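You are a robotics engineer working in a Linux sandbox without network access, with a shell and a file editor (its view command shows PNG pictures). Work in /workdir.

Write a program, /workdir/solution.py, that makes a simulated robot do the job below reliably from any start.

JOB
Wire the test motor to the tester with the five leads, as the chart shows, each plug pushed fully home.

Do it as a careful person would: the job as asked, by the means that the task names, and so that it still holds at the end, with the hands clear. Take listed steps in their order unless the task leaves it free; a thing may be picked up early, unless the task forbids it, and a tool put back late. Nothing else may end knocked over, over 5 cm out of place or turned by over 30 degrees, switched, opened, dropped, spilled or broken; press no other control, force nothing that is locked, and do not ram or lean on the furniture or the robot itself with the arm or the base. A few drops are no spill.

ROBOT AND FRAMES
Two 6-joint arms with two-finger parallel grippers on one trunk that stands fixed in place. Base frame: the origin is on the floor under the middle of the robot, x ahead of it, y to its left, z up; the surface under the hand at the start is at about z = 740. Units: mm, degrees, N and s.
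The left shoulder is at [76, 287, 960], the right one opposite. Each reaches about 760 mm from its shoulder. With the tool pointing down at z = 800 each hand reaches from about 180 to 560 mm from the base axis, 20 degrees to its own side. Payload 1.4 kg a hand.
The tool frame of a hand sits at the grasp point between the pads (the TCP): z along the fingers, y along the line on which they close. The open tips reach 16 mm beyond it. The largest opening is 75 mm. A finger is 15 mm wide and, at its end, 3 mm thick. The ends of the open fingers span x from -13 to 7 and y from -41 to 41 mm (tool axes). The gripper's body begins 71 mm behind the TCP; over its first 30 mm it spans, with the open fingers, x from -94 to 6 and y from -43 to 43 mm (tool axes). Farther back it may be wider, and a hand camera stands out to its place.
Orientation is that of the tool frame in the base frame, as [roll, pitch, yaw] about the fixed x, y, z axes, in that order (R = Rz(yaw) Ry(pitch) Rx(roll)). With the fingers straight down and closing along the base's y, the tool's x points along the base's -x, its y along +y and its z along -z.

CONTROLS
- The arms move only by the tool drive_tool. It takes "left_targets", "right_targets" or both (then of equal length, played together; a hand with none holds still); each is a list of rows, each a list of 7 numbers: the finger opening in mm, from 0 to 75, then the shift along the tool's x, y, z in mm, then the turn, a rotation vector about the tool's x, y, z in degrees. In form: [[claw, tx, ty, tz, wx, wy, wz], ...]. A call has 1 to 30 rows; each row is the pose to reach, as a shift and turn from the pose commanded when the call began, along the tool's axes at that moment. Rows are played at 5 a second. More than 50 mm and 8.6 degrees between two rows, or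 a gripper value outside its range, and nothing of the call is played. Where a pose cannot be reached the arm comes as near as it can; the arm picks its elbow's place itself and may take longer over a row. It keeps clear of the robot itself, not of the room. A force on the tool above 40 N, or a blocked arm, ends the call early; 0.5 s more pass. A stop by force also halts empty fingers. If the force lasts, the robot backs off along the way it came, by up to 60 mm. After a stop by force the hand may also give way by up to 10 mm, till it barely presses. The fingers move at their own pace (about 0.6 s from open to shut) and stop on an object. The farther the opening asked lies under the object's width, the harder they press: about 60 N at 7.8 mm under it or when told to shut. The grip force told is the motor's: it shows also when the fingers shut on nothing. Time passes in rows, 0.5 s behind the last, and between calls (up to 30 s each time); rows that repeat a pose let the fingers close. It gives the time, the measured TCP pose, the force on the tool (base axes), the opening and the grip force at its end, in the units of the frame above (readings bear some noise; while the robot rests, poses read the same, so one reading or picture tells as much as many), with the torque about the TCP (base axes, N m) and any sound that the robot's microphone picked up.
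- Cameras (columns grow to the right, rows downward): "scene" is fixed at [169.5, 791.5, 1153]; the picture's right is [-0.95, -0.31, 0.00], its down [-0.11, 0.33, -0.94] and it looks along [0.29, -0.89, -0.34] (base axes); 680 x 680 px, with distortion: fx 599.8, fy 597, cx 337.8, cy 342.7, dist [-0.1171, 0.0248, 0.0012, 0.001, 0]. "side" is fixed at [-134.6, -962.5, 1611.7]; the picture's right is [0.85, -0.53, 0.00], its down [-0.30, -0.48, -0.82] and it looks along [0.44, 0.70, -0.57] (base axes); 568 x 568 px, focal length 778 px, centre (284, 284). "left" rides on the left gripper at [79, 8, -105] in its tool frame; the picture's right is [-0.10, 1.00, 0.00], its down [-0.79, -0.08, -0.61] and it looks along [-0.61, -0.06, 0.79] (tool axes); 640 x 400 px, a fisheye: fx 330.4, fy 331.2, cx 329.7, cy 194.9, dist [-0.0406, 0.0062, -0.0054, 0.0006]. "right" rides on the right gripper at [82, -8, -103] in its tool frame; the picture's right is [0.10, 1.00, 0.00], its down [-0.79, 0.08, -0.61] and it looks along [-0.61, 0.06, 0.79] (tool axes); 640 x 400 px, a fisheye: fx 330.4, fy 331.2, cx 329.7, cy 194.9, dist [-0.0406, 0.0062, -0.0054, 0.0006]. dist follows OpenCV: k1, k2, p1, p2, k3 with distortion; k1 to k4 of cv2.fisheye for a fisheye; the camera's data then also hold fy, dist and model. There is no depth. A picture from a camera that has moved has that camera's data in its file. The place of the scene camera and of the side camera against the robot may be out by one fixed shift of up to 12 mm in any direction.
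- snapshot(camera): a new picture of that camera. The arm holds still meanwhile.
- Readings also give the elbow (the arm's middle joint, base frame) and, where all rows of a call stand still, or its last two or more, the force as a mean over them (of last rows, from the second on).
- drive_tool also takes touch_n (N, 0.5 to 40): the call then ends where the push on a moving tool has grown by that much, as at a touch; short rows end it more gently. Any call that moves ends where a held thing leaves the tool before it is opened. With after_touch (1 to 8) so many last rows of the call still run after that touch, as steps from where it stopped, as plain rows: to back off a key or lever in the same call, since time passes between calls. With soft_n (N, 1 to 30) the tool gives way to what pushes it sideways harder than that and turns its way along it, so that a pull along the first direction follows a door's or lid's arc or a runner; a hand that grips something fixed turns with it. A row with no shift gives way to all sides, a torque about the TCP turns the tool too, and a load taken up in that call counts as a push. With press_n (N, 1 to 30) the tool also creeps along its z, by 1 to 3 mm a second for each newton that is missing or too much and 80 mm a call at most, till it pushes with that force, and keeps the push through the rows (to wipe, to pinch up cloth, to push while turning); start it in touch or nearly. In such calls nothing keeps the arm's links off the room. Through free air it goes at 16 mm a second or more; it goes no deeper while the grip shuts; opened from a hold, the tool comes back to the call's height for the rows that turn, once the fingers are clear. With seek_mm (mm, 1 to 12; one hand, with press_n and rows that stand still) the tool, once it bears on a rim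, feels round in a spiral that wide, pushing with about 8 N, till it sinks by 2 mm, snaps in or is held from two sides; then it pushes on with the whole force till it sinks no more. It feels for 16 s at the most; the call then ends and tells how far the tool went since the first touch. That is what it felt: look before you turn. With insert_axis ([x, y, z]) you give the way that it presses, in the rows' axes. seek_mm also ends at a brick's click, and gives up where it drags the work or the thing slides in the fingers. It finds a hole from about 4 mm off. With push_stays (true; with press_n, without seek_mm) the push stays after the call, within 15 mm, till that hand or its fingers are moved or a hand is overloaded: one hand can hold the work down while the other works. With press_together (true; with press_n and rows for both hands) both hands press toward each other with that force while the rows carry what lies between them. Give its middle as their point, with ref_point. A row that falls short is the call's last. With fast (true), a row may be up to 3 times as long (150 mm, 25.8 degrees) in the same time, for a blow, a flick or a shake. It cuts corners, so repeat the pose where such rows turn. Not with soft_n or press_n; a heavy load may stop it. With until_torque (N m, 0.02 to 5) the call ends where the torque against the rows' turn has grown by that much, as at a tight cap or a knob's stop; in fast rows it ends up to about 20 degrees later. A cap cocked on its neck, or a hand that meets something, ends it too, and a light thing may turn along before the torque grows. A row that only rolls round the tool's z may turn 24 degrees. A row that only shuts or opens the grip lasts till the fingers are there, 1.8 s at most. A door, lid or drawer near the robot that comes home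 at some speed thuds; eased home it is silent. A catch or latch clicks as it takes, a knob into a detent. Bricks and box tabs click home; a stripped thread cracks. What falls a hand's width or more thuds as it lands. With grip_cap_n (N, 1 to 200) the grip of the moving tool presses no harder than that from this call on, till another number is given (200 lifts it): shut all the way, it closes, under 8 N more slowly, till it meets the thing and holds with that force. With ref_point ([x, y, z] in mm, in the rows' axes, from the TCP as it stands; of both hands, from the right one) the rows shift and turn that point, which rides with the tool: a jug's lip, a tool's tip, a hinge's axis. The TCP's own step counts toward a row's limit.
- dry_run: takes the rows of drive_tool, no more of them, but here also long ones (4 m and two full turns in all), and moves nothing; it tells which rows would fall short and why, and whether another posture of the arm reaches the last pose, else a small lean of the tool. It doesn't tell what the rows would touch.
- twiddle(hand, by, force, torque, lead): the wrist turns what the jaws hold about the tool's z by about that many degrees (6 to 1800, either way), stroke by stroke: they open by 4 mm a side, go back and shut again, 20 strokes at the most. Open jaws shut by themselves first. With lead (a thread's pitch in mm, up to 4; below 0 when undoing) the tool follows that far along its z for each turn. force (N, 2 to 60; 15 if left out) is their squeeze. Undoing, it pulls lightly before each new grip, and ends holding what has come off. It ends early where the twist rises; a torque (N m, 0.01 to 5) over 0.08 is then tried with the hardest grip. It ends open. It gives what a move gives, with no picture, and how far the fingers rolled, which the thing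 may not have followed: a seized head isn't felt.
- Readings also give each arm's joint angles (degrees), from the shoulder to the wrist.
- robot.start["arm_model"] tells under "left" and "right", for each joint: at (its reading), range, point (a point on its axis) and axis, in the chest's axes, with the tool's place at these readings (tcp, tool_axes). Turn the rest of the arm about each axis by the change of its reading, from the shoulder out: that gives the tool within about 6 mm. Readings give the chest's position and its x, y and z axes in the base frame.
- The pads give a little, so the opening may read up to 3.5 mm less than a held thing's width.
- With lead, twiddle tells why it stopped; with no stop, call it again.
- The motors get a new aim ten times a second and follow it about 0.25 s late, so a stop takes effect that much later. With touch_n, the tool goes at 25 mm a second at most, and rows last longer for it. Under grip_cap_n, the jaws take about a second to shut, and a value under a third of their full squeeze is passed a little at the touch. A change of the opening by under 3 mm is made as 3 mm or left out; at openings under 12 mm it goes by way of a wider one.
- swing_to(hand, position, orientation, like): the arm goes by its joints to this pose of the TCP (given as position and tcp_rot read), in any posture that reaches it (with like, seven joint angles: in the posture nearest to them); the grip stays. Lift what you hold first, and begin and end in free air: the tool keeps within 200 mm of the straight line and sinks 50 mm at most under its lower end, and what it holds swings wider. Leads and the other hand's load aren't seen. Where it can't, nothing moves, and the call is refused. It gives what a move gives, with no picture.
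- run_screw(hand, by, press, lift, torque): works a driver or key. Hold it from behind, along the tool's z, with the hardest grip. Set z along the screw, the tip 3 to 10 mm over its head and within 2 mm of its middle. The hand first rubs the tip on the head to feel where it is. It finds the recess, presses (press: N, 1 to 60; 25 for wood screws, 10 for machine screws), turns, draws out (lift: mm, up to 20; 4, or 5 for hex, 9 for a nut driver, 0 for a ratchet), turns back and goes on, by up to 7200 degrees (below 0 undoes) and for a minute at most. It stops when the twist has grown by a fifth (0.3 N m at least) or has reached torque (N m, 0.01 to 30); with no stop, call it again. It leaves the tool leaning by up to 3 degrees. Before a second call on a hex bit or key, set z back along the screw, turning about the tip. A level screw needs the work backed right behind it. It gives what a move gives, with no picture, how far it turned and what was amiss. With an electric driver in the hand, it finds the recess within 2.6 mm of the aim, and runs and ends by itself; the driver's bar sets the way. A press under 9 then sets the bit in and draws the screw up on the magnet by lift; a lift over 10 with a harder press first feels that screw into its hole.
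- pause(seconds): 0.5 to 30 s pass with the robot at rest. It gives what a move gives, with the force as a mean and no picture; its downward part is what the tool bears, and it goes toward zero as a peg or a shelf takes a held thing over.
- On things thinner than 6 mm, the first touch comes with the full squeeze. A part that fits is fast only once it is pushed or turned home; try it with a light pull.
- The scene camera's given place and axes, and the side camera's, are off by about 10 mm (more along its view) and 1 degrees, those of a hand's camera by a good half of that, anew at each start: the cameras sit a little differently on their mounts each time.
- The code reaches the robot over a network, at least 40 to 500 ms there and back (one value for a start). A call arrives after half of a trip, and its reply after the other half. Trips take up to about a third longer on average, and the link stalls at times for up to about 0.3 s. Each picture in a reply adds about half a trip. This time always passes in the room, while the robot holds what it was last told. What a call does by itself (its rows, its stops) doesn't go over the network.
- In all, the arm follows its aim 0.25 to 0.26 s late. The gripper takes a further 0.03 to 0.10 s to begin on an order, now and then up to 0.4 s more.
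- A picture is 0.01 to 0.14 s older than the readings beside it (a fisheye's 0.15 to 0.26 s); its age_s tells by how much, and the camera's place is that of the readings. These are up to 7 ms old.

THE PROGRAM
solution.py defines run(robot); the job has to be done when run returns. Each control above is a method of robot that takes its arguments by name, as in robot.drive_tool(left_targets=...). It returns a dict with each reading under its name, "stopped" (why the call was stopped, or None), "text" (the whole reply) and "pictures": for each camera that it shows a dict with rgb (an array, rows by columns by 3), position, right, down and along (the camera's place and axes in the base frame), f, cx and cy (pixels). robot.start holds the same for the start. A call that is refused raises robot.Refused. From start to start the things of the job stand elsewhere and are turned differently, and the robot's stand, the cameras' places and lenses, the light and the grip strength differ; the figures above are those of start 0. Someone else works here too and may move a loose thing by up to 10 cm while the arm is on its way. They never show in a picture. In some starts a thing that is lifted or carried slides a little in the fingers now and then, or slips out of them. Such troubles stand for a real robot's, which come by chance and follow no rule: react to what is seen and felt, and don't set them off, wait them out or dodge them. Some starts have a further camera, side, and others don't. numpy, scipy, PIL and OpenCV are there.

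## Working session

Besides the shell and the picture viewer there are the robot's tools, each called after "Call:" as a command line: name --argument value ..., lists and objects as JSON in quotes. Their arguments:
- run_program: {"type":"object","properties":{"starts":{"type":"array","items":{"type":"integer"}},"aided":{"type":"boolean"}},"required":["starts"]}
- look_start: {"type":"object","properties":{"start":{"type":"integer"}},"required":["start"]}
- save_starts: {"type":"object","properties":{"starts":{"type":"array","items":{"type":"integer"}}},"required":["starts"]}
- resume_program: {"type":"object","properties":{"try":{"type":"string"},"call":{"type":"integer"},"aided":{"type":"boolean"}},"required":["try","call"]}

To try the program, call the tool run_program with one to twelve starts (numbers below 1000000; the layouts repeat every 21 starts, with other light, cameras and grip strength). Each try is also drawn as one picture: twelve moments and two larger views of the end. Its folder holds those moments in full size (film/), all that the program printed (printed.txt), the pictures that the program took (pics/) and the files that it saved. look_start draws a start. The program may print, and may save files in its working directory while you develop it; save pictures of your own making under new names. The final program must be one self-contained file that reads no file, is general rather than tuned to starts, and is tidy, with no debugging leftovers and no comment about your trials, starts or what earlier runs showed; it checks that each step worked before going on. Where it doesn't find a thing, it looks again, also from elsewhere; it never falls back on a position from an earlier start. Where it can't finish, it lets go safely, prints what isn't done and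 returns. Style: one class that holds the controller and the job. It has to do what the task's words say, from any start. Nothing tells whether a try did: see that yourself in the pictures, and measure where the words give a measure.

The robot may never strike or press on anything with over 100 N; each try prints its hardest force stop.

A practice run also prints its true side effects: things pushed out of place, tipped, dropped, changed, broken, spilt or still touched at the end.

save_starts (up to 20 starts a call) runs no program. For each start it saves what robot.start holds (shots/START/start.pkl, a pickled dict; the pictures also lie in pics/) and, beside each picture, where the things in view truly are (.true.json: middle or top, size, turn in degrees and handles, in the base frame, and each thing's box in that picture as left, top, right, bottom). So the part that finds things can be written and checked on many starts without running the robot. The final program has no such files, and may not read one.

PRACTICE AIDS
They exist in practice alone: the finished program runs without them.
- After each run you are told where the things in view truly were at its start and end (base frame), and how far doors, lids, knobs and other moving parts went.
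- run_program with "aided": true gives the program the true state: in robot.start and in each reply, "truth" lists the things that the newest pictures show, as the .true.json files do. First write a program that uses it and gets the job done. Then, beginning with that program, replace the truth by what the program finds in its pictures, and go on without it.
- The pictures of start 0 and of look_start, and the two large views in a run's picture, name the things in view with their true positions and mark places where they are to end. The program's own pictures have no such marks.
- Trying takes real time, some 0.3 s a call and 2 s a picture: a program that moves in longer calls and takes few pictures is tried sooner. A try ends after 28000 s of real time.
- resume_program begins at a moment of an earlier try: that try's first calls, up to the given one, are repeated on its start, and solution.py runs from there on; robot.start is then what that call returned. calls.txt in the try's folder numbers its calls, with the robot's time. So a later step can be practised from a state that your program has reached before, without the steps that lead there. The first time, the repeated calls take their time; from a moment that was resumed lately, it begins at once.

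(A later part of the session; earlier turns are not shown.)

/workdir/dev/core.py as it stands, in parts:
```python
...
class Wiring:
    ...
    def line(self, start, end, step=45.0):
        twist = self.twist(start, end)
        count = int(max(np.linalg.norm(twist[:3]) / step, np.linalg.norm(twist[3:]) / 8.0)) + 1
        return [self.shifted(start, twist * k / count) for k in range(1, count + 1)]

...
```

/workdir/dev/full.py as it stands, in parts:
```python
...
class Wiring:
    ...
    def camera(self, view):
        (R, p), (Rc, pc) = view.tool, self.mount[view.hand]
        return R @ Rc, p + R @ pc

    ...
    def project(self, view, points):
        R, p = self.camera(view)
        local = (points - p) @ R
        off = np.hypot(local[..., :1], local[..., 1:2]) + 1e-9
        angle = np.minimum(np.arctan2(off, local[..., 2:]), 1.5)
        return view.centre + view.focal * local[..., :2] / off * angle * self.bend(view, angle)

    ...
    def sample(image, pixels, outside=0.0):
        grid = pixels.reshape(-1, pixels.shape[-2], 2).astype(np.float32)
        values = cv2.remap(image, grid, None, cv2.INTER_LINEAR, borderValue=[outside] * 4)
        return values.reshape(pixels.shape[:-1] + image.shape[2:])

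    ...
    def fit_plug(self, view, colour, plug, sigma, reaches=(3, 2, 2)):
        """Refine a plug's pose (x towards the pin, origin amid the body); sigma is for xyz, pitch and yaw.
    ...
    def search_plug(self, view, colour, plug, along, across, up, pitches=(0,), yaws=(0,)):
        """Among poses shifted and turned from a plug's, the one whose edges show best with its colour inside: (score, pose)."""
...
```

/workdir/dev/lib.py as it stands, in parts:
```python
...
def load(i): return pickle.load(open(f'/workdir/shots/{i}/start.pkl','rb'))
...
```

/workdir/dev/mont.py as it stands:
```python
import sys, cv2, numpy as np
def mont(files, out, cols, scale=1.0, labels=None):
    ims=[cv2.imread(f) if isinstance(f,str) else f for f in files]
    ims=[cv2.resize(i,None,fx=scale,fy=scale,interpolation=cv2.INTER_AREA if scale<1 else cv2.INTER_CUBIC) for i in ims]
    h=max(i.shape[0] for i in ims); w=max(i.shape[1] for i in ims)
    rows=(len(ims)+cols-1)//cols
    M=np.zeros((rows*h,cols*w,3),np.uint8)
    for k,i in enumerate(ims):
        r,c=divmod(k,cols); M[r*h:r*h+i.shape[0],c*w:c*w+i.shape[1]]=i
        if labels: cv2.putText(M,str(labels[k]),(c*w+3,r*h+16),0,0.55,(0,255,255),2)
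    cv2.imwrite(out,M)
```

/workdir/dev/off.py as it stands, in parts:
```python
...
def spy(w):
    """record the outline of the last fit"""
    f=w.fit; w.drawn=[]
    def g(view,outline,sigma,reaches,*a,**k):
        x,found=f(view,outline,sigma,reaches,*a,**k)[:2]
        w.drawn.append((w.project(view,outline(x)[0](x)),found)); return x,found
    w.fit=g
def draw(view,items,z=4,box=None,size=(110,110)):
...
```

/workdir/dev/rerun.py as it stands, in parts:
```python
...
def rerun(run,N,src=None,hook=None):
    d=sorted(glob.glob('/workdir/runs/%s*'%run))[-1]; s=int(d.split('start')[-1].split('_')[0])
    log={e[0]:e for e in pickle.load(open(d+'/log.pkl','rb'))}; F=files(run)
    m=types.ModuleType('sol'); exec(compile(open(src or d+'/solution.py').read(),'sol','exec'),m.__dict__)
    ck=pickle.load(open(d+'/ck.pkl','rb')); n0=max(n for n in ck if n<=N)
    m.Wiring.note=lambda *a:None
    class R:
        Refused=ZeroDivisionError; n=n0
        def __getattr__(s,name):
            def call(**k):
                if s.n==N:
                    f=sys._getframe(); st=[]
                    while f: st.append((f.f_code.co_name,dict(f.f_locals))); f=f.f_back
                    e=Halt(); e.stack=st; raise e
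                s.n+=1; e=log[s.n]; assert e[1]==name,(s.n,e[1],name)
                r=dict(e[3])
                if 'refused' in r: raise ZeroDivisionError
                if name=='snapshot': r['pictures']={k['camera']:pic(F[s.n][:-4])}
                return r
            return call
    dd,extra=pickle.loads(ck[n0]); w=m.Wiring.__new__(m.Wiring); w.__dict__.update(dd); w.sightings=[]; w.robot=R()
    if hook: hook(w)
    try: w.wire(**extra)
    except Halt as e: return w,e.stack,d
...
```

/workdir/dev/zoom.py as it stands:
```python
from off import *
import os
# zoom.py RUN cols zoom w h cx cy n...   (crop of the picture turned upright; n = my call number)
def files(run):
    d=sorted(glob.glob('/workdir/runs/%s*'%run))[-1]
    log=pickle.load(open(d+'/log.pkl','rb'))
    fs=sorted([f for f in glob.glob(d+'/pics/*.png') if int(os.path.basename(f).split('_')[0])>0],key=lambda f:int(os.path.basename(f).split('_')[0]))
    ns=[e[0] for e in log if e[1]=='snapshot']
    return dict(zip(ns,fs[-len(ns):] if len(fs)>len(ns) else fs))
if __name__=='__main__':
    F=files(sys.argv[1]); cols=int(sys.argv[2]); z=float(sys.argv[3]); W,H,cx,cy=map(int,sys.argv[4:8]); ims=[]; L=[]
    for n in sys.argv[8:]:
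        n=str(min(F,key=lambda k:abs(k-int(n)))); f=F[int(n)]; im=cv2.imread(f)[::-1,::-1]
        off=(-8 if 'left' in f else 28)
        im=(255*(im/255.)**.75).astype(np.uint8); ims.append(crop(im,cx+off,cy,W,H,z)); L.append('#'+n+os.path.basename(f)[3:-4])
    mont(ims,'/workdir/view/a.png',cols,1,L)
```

```bash
cd /workdir/dev; sed -i 's/m.Wiring.note=lambda \*a:None/m.Wiring.note=lambda *a,**k:None/' rerun.py; cat collect.py t26.py; ls ../runs | tail -30; ls ../cks
```

```text
# replay whole runs offline, collecting data at hooks
from rerun import *
def collect(run,hook):
    d=sorted(glob.glob('/workdir/runs/%s*'%run))[-1]; ck=pickle.load(open(d+'/ck.pkl','rb')); log=pickle.load(open(d+'/log.pkl','rb'))
    marks=sorted(ck)+[log[-1][0]+1]
    for a,b in zip(marks,marks[1:]):
        try: rerun(run,b-1,hook=hook)
        except Exception as e: print('replay',run,b,repr(e)[:80])
from collect import *
out=[]
for run in sys.argv[2:]:
    d=sorted(glob.glob('/workdir/runs/%s*'%run))[-1]; log={e[0]:e for e in pickle.load(open(d+'/log.pkl','rb'))}
    def hook(w):
        sp=w.sight_panel
        def sight_panel(task,reach):
            v=sp(task,reach)
            if task.held is None and len(v.marks)>=3:
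                T=log[w.robot.n][3]['truth']; T=T['things'] if isinstance(T,dict) else T; m=w.socket(*task.key)
                T=[t for t in T if t['name']==task.colour+' plug' and abs(t['centre'][1]-m[1])<25 and abs(t['centre'][2]-785)<3]
                if T: v.rgb=v.rgb.astype(np.float16); v2=copy.copy(v); v.rgb=v.rgb.astype(np.float32); v2.grey=None; out.append((run,w.robot.n,task.key,task.colour,v2,w.panels[task.key[0]][0],m,dict(w.mount),19-T[0]['centre'][0]%50))
            return v
        w.sight_panel=sight_panel
    collect(run,hook)
pickle.dump(out,open('../cks/seat%s.pkl'%sys.argv[1],'wb')); print(len(out))
008_start0
009_start0
010_start0
011_start0
012_start0
013_start0
014_start0
015_start0
016_start0
017_start0
017_start13
017_start2
018_start2
019_start5
020_start0
020_start20
020_start5
020_start6
021_start0
022_start0
023_start0
024_start0
024_start14
024_start2
025_start14
025_start2
026_start16
026_start2
026_start5
026_start7
021_468.pkl
021_49.pkl
021_503.pkl
held.pkl
rows.pkl
seata.pkl
seatb.pkl
v021.pkl
```

```bash
cd /workdir/dev; (timeout 560 python3 t26.py a 026_start7 026_start2 2>&1 | tail -5) & (timeout 560 python3 t26.py b 026_start5 026_start16 2>&1 | tail -5); wait; ls -la ../cks; cat off.py | head -60
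```

```text
replay 026_start7 298 AssertionError((245, 'drive_tool', 'snapshot'))
replay 026_start7 326 AssertionError((304, 'drive_tool', 'snapshot'))
replay 026_start7 363 AssertionError((332, 'drive_tool', 'snapshot'))
replay 026_start7 396 AssertionError((369, 'drive_tool', 'snapshot'))
19
replay 026_start5 507 AssertionError((460, 'drive_tool', 'snapshot'))
replay 026_start16 80 AssertionError((57, 'drive_tool', 'snapshot'))
replay 026_start16 116 AssertionError((101, 'drive_tool', 'snapshot'))
replay 026_start16 145 AssertionError((122, 'drive_tool', 'snapshot'))
15
total 992280
drwxr-xr-x 2 agent agent      4096 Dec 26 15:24 .
drwxr-xr-x 9 agent agent      4096 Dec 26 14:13 ..
-rw-r--r-- 1 agent agent    298511 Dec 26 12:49 021_468.pkl
-rw-r--r-- 1 agent agent    287524 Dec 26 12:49 021_49.pkl
-rw-r--r-- 1 agent agent    300124 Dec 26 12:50 021_503.pkl
-rw-r--r-- 1 agent agent 342744529 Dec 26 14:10 held.pkl
-rw-r--r-- 1 agent agent    254168 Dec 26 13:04 rows.pkl
-rw-r--r-- 1 agent agent  29209442 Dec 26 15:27 seata.pkl
-rw-r--r-- 1 agent agent  23060006 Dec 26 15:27 seatb.pkl
-rw-r--r-- 1 agent agent 619905114 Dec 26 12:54 v021.pkl
import sys,importlib; sys.path.insert(0,'/workdir/dev')
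from lib import *
from mont import mont
from types import SimpleNamespace
np.set_printoptions(precision=2,suppress=True,linewidth=170)
def mk(start,mod='core'):
    W=importlib.import_module(mod).Wiring
    return W(SimpleNamespace(start=start))
def spy(w):
    """record the outline of the last fit"""
    f=w.fit; w.drawn=[]
    def g(view,outline,sigma,reaches,*a,**k):
        x,found=f(view,outline,sigma,reaches,*a,**k)[:2]
        w.drawn.append((w.project(view,outline(x)[0](x)),found)); return x,found
    w.fit=g
def draw(view,items,z=4,box=None,size=(110,110)):
    if box is None:
        c=np.vstack([i[0] for i in items]); c=(c.min(0)+c.max(0))/2
    else: c=np.array(box,float)
    im=crop((255*(np.clip(view.rgb,0,255)/255)**.8).astype(np.uint8)[:,:,::-1].copy(),c[0],c[1],size[0],size[1],z)
    for px,fd in items:
        for q,f in zip(px,fd):
            u=(q-c+np.array(size)/2)*z
            cv2.circle(im,(int(u[0]*16),int(u[1]*16)),20,(255,255,255) if f else (255,0,255),-1,cv2.LINE_AA,4)
    return im[::-1,::-1].copy()
def replay(run,mod='core'):
    """yields (w, call number, picture file, view) for each snapshot of a run"""
    import os
    d=sorted(glob.glob('/workdir/runs/%s*'%run))[-1]; s=int(d.split('start')[-1].split('_')[0])
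    log=pickle.load(open(d+'/log.pkl','rb'))
    start=load(s); w=mk(start,mod)
    fs=sorted([f[:-4] for f in glob.glob(d+'/pics/*.png') if int(os.path.basename(f).split('_')[0])>0],key=lambda f:int(os.path.basename(f).split('_')[0]))
    return w,start,log,fs
def views(run,mod='core'):
    """w, list of (call, view, picture, file) with offsets zero"""
    w,start,log,fs=replay(run,mod)
    for h in w.HANDS:
        v=w.view(h,start['pictures'][h]); w.balance(v); w.calibrate_mount(v)
    out=[]; fs=list(fs)
    for e in log:
        n,name,k,r=e[:4]
        if name=='snapshot':
            f=fs.pop(0); p=pic(f)
            if k['camera'] in w.HANDS: v=w.view(k['camera'],p); v.state=w.state; v.truth=r.get('truth'); v.n=n; v.file=f; out.append(v)
        elif 'left_position' in r: w.state=r
    return w,out
def restore(run,tag=-1,mod='full'):
    d=sorted(glob.glob('/workdir/runs/%s*'%run))[-1]; ck=pickle.load(open(d+'/ck.pkl','rb'))
    n=tag if tag in ck else sorted(ck)[tag]
    dd,extra=pickle.loads(ck[n]); W=importlib.import_module(mod).Wiring
    w=W.__new__(W); w.__dict__.update(dd); w.sightings=[]; return w,extra
def u8(a): return np.clip(a,0,255).astype(np.uint8)[...,::-1].copy()
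```

```bash
cd /workdir/dev; rm ../cks/v021.pkl; cat > t27.py <<'E'
from off import *
import full
W=full.Wiring
D=pickle.load(open('../cks/seata.pkl','rb'))+pickle.load(open('../cks/seatb.pkl','rb'))
ims=[]
for run,n,key,colour,v,R,m,mount,tg in D:
    w=W.__new__(W); w.mount=mount; v.rgb=v.rgb.astype(np.float32); spy(w)
    home=(R,m-15*R[:,0])
    score,plug=w.search_plug(v,colour,home,np.arange(-16,3.1,.5),(-.7,0,.7),[0])
    g0=(home[1]-plug[1])@R[:,0]
    plug=w.fit_plug(v,colour,plug,(2,.5,.3,.5,1))[0]; gap=(home[1]-plug[1])@R[:,0]
    print(run[4:],n,key[0][0],key[1],colour,v.hand[0],len(v.marks),'%.2f search %.1f fit %.1f true %.1f'%(score,g0,gap,tg))
    ims.append(draw(v,[w.drawn[-1]],z=3,size=(90,100)))
import cv2
ims=ims[:32]+[ims[0]*0]*(32-len(ims[:32]))
cv2.imwrite('../view/a.png',np.vstack([np.hstack(ims[i:i+6]) for i in (0,6,12,18)]))
E
python3 t27.py
```

```text
start7 111 t 2 green l 9 0.71 search 5.5 fit 5.7 true 6.0
start7 563 m 4 green r 6 0.74 search 0.0 fit -0.2 true 0.0
start7 565 m 3 red r 5 0.75 search 0.5 fit -0.2 true 0.0
start7 567 m 2 yellow r 6 0.76 search -0.5 fit -0.0 true 0.0
start7 569 m 0 blue r 6 0.73 search 1.0 fit -0.4 true 0.0
start7 571 t 4 yellow r 5 0.78 search 0.5 fit 0.8 true 0.0
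start7 573 t 3 red r 4 0.57 search 2.0 fit 0.3 true 0.0
start7 576 t 2 green l 5 0.73 search 1.0 fit 1.1 true 0.0
start7 578 t 1 blue l 5 0.75 search 0.0 fit 0.8 true 0.0
start7 580 t 0 brown l 5 0.74 search 1.5 fit 1.0 true 0.0
start2 492 m 4 green r 5 0.73 search 0.0 fit 0.3 true 0.0
start2 494 m 3 red r 5 0.75 search 0.0 fit 0.2 true 0.0
start2 496 m 2 yellow r 5 0.75 search 0.0 fit 0.0 true 0.0
start2 498 m 1 brown r 5 0.70 search -0.5 fit -1.5 true 0.0
start2 500 m 0 blue r 5 0.73 search 2.5 fit 2.4 true 3.0
start2 502 t 4 yellow r 6 0.75 search 0.5 fit 0.6 true 0.0
start2 504 t 3 red r 6 0.75 search 2.0 fit 1.0 true 0.0
start2 506 t 2 green r 6 0.73 search 1.5 fit 1.0 true 0.0
start2 508 t 0 brown r 6 0.73 search 1.0 fit 0.7 true 0.0
start5 524 m 3 red r 7 0.73 search 1.5 fit 1.6 true 3.0
start5 526 m 2 yellow r 7 0.75 search -0.0 fit 0.3 true 1.0
start5 528 m 1 brown r 7 0.71 search -1.0 fit -1.3 true 0.0
start5 530 t 4 red r 6 0.74 search 1.0 fit 0.7 true 0.0
start5 532 t 3 yellow r 6 0.74 search -1.5 fit 0.5 true 0.0
start5 534 t 2 green r 6 0.69 search 2.0 fit 2.6 true 2.0
start5 536 t 0 brown r 6 0.72 search 0.0 fit 0.6 true 0.0
start16 855 m 4 green r 6 0.70 search -0.5 fit -0.9 true 0.0
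start16 857 m 3 red r 5 0.75 search -1.0 fit -0.8 true 0.0
start16 859 m 2 yellow r 4 0.75 search -1.5 fit -1.0 true 0.0
start16 861 m 0 blue r 5 0.75 search -0.5 fit -0.9 true 0.0
start16 863 t 4 yellow r 6 0.78 search 0.0 fit 0.5 true 0.0
start16 866 t 3 red r 5 0.76 search 0.0 fit 0.5 true 0.0
start16 868 t 2 green r 6 0.71 search 0.5 fit 0.7 true 0.0
start16 870 t 1 blue r 3 0.14 search 15.0 fit 15.1 true 0.0
```

View /workdir/view/a.png

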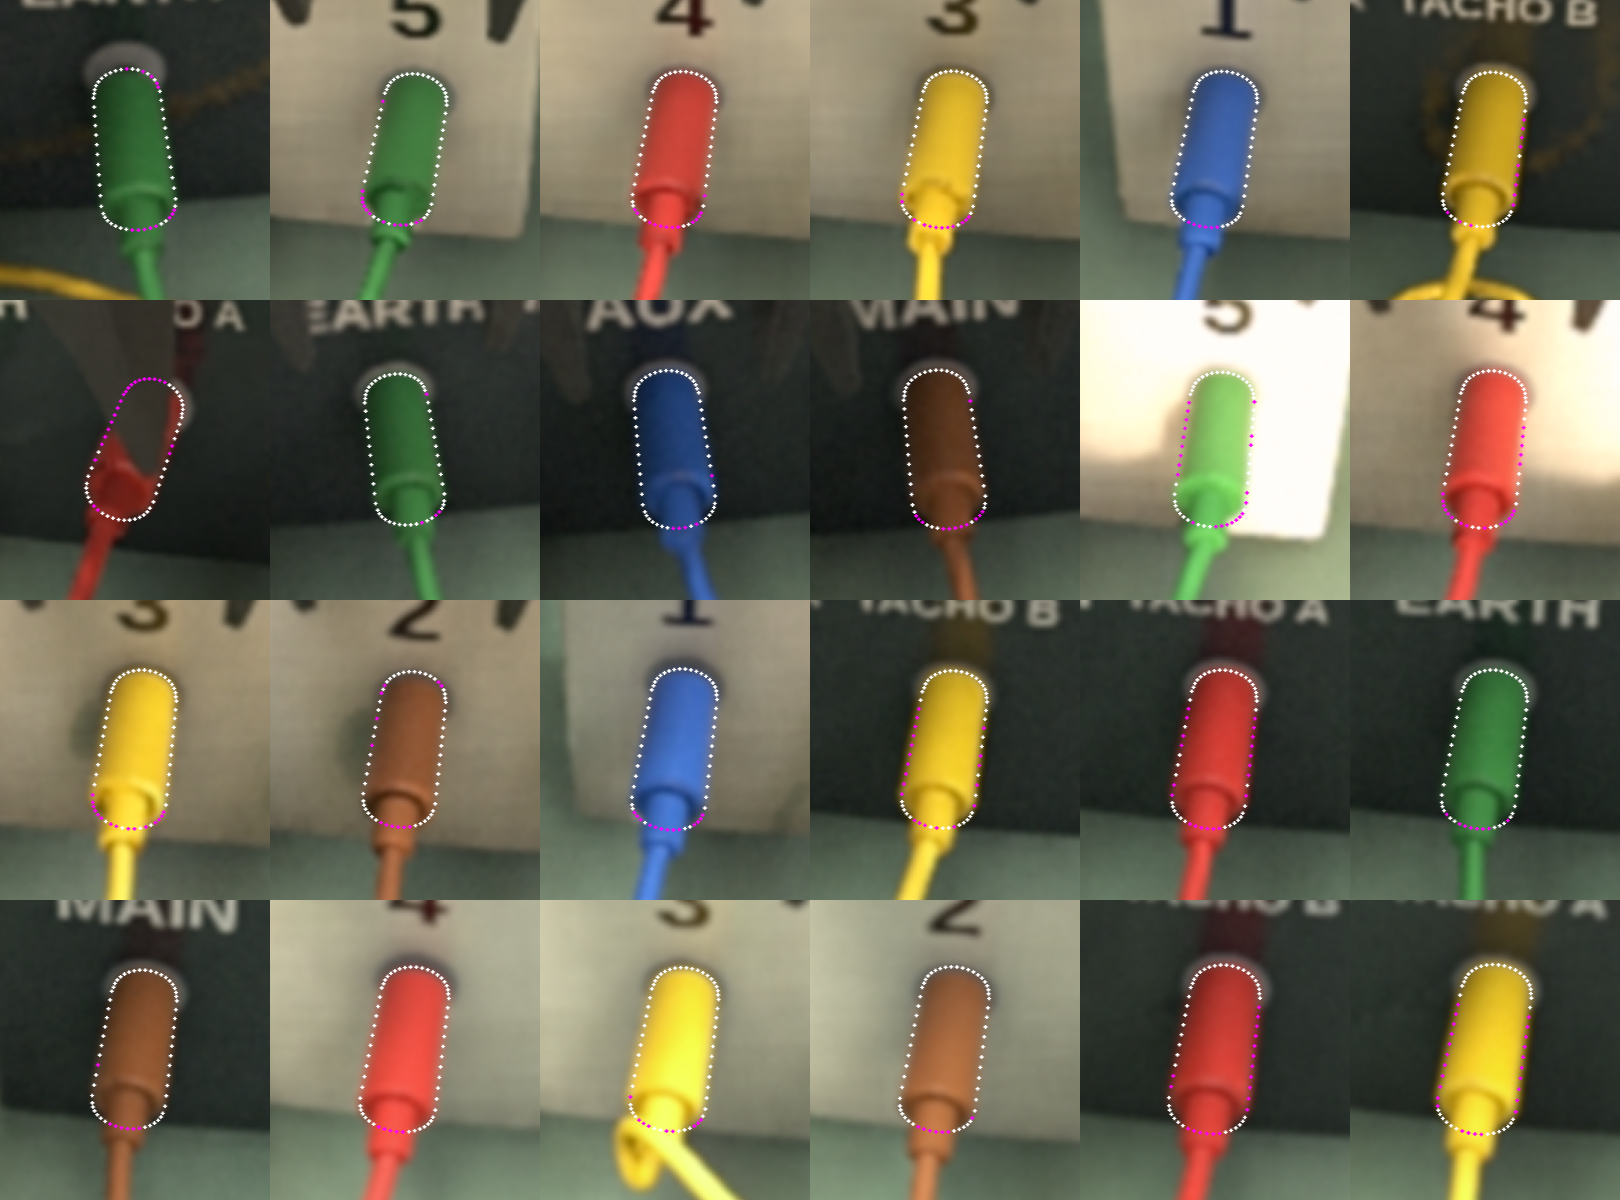

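```bash
cd /workdir/dev; cat > t28.py <<'E'
from off import *
import full
W=full.Wiring
D=pickle.load(open('../cks/seata.pkl','rb'))+pickle.load(open('../cks/seatb.pkl','rb'))
def half(w,v,colour,plug,gamma):
    R,p=plug; eye=w.camera(v)[1]; e=R.T@(eye-p); f=np.arctan2(e[2],e[1])
    img=(np.clip(v.rgb,0,255)/255)**gamma
    out=[]
    s=np.arange(-6,6.01,.1)
    pts=np.array([[[15+k,6.3*np.cos(f+a),6.3*np.sin(f+a)] for k in s] for a in np.radians([-30,-15,0,15,30])])
    prof=w.sample(img.astype(np.float32),w.project(v,pts@R.T+p)).mean(0)
    mix=np.array(w.COLOURS[colour][3]); c=prof@mix
    a,b=c[:25].mean(),c[-30:].mean()
    return -(np.clip((c-b)/(a-b),0,1).mean()*12-6) if 0 else -(s[np.argmax((c-b)/(a-b)<.5)])
rows=[]
for run,n,key,colour,v,R,m,mount,tg in D:
    w=W.__new__(W); w.mount=mount; v.rgb=v.rgb.astype(np.float32)
    home=(R,m-15*R[:,0])
    score,plug=w.search_plug(v,colour,home,np.arange(-16,3.1,.5),(-.7,0,.7),[0])
    if score<.6: continue
    plug=w.fit_plug(v,colour,plug,(2,.5,.3,.5,1))[0]; gap=(home[1]-plug[1])@R[:,0]
    pl=(R,plug[1]*[1,1,0]+[0,0,785])
    r=[gap]+[gap+half(w,v,colour,pl,g) for g in (1,1.5,2.2)]
    rows.append(np.array(r)-tg); print(run[4:],n,key[0][0],key[1],colour,np.array(r)-tg,tg)
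print(np.mean(rows,0),np.std(rows,0))
E
python3 t28.py
```

```text
start7 111 t 2 green [-0.3  0.5  0.6  0.8] 6.0
start7 563 m 4 green [-0.2  0.3  0.3  0.5] 0.0
start7 565 m 3 red [-0.2  0.4  0.6  0.9] 0.0
start7 567 m 2 yellow [-0.   0.7  0.8  1. ] 0.0
start7 569 m 0 blue [-0.4 -0.1 -0.1 -0. ] 0.0
start7 571 t 4 yellow [0.8 0.2 0.  0. ] 0.0
start7 576 t 2 green [1.1 0.8 0.5 0.1] 0.0
start7 578 t 1 blue [0.8 0.9 0.7 0.6] 0.0
start7 580 t 0 brown [ 1.   0.4  0.1 -0.3] 0.0
start2 492 m 4 green [0.3 0.4 0.2 0. ] 0.0
start2 494 m 3 red [0.2 0.3 0.5 0.8] 0.0
start2 496 m 2 yellow [0.  0.7 0.9 1. ] 0.0
start2 498 m 1 brown [-1.5  0.8  1.1  1.6] 0.0
start2 500 m 0 blue [-0.6 -0.   0.2  0.5] 3.0
start2 502 t 4 yellow [0.6 0.4 0.4 0.5] 0.0
start2 504 t 3 red [1.  0.4 0.5 0.6] 0.0
start2 506 t 2 green [1.  0.6 0.5 0.5] 0.0
start2 508 t 0 brown [0.7 0.6 0.6 0.7] 0.0
start5 524 m 3 red [-1.4 -0.5 -0.3  0. ] 3.0
start5 526 m 2 yellow [-0.7  0.1  0.2  0.4] 1.0
start5 528 m 1 brown [-1.3  0.3  0.5  0.7] 0.0
start5 530 t 4 red [0.7 0.3 0.3 0.5] 0.0
start5 532 t 3 yellow [0.5 0.4 0.3 0.5] 0.0
start5 534 t 2 green [0.6 0.9 1.  1.1] 2.0
start5 536 t 0 brown [0.6 0.6 0.6 0.7] 0.0
start16 855 m 4 green [-0.9  0.1  0.3  0.5] 0.0
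start16 857 m 3 red [-0.8 -0.1  0.1  0.4] 0.0
start16 859 m 2 yellow [-1.   0.1  0.2  0.5] 0.0
start16 861 m 0 blue [-0.9 -0.5 -0.5 -0.5] 0.0
start16 863 t 4 yellow [0.5 0.3 0.2 0.3] 0.0
start16 866 t 3 red [0.5 0.3 0.2 0.2] 0.0
start16 868 t 2 green [0.7 0.5 0.3 0. ] 0.0
[0.  0.3 0.4 0.5] [0.8 0.3 0.3 0.4]
```

```bash
cd /workdir/dev; cat t_plan.py; python3 - <<'E'
import pickle,numpy as np
L=pickle.load(open('layouts.pkl','rb')); P=pickle.load(open('panels.pkl','rb'))
print(type(L),type(P)); 
k=0
print(L[0] if not isinstance(L,dict) else L[list(L)[0]]); print(P)
E
```

```text
from off import *
import time
L=pickle.load(open('layouts.pkl','rb')); P=pickle.load(open('panels.pkl','rb'))
chart={'brown':(0,1),'blue':(1,0),'green':(2,4),'red':(3,3),'yellow':(4,2)}
for k in map(int,sys.argv[1:]):
    w=mk(load(k),'full'); w.clutter={c:np.zeros((0,2)) for c in chart}
    w.panels={'tester':(np.eye(3),np.array([P[k][0],P[k][1],785.])),'motor':(np.eye(3),np.array([P[k][0],P[k][1]-273,785.]))}
    pl=[(c,(w.frame(h),np.array([p[0],p[1],746.5]))) for c,p,h in L[k][1]]
    out=[]; t=time.time()
    for c,p in pl:
        key=('tester',chart[c][0]) if p[0][1,0]>0 else ('motor',chart[c][1])
        d=w.direct_plan(c,p,key)
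        if d: out.append('%s%s%d/%d'%('' if (d.hand=='left')==(key[0]=='tester') else 'x',d.hand[0],d.grasp.swivel,d.grasp.roll))
        else:
            s=w.shift_plan(c,p,key,[q for _,q in pl if q is not p])
            r=None if s else w.rake_plan(p)
            out.append('[%s %d,%d: '%(c,p[1][0]-P[k][0],p[1][1])+('%s sw%d t%d r%d s%d ->%d,%d,%d]'%(s.hand[0],s.grasp.swivel,s.grasp.tilt,s.grasp.roll,s.grasp.slide,s.spot[1][0]-P[k][0],s.spot[1][1],w.heading(s.spot)) if s else 'RAKE %s]'%r[0] if r else 'NONE]'))
    print(k,P[k],'%.0fs'%(time.time()-t),*out)
<class 'dict'> <class 'dict'>
(None, [('brown', array([426., 261., 746.]), np.float64(87.87890360333854)), ('brown', array([ 421., -287.,  746.]), np.float64(-90.0)), ('blue', array([283.,  81., 747.]), np.float64(113.74949449286676)), ('blue', array([ 429., -448.,  746.]), np.float64(-77.47119229084849)), ('green', array([472., 234., 746.]), np.float64(92.12109639666146)), ('green', array([ 488., -314.,  746.]), np.float64(-87.87890360333854)), ('red', array([316., 330., 746.]), np.float64(92.12109639666146)), ('red', array([ 322., -215.,  746.]), np.float64(-85.76360520094116)), ('yellow', array([409., 346., 746.]), np.float64(85.76360520094116)), ('yellow', array([ 456., -189.,  747.]), np.float64(-61.55707137563666))])
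{0: (532, 85), 1: (532, 35), 2: (432, -15), 3: (482, 35), 4: (482, 85), 5: (432, 35), 6: (532, -15), 7: (532, 185), 8: (532, 135), 9: (532, 85), 10: (482, 35), 11: (432, -15), 12: (532, -15), 13: (532, 85), 14: (532, 35), 15: (482, 85), 16: (532, 35), 17: (482, 185), 18: (532, 35), 19: (482, 185), 20: (582, 135)}
```

```bash
cd /workdir; python3 - <<'E'
import cv2,numpy as np
ims=[cv2.resize(cv2.imread('shots/%d/pics/000_scene.png'%s)[200:560,60:620],None,fx=.9,fy=.9) for s in (0,2,5,7,16,11)]
cv2.imwrite('view/a.png',np.vstack([np.hstack(ims[:3]),np.hstack(ims[3:])]))
E
ls shots/2/pics
```

```text
000_left.json
000_left.png
000_left.true.json
000_right.json
000_right.png
000_right.true.json
000_scene.json
000_scene.png
000_scene.true.json
000_side.json
000_side.png
000_side.true.json
```

```bash
cd /workdir/dev; cat > t29.py <<'E'
import pickle,numpy as np,cv2
L=pickle.load(open('layouts.pkl','rb')); P=pickle.load(open('panels.pkl','rb'))
C={'brown':(30,70,130),'blue':(220,80,20),'green':(40,160,40),'red':(30,30,230),'yellow':(0,200,220)}
ims=[]
for k in range(21):
    im=np.full((230,530,3),255,np.uint8); s=.5
    f=lambda x,y:(int(265-(y-(P[k][1]-136))*s),int(20+(P[k][0]-x)*s))
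    for y0 in (P[k][1],P[k][1]-273):
        cv2.rectangle(im,f(P[k][0]+30,y0+120),f(P[k][0],y0-120),(90,90,90),-1)
        for j in range(5): cv2.circle(im,f(P[k][0],y0+45*(2-j)),2,(0,0,255),-1)
    cv2.line(im,f(170,600),f(170,-600),(0,0,0),1); cv2.line(im,f(P[k][0]-287,600),f(P[k][0]-287,-600),(160,160,160),1)
    cv2.circle(im,f(170,0),3,(0,0,0),-1)
    for c,p,h in L[k][1]:
        d=np.array([np.cos(np.radians(h)),np.sin(np.radians(h))])
        cv2.line(im,f(*(p[:2]-25*d)),f(*(p[:2]+13*d)),C[c],5); cv2.line(im,f(*(p[:2])),f(*(p[:2]+30*d)),C[c],1)
    cv2.putText(im,str(k),(5,20),0,.7,(0,0,0),2); cv2.rectangle(im,(0,0),(529,229),(0,0,0),1); ims.append(im)
cv2.imwrite('../view/a.png',np.vstack([np.hstack(ims[i:i+3]) for i in range(0,21,3)]))
E
python3 t29.py
```

```text
(no output)
```

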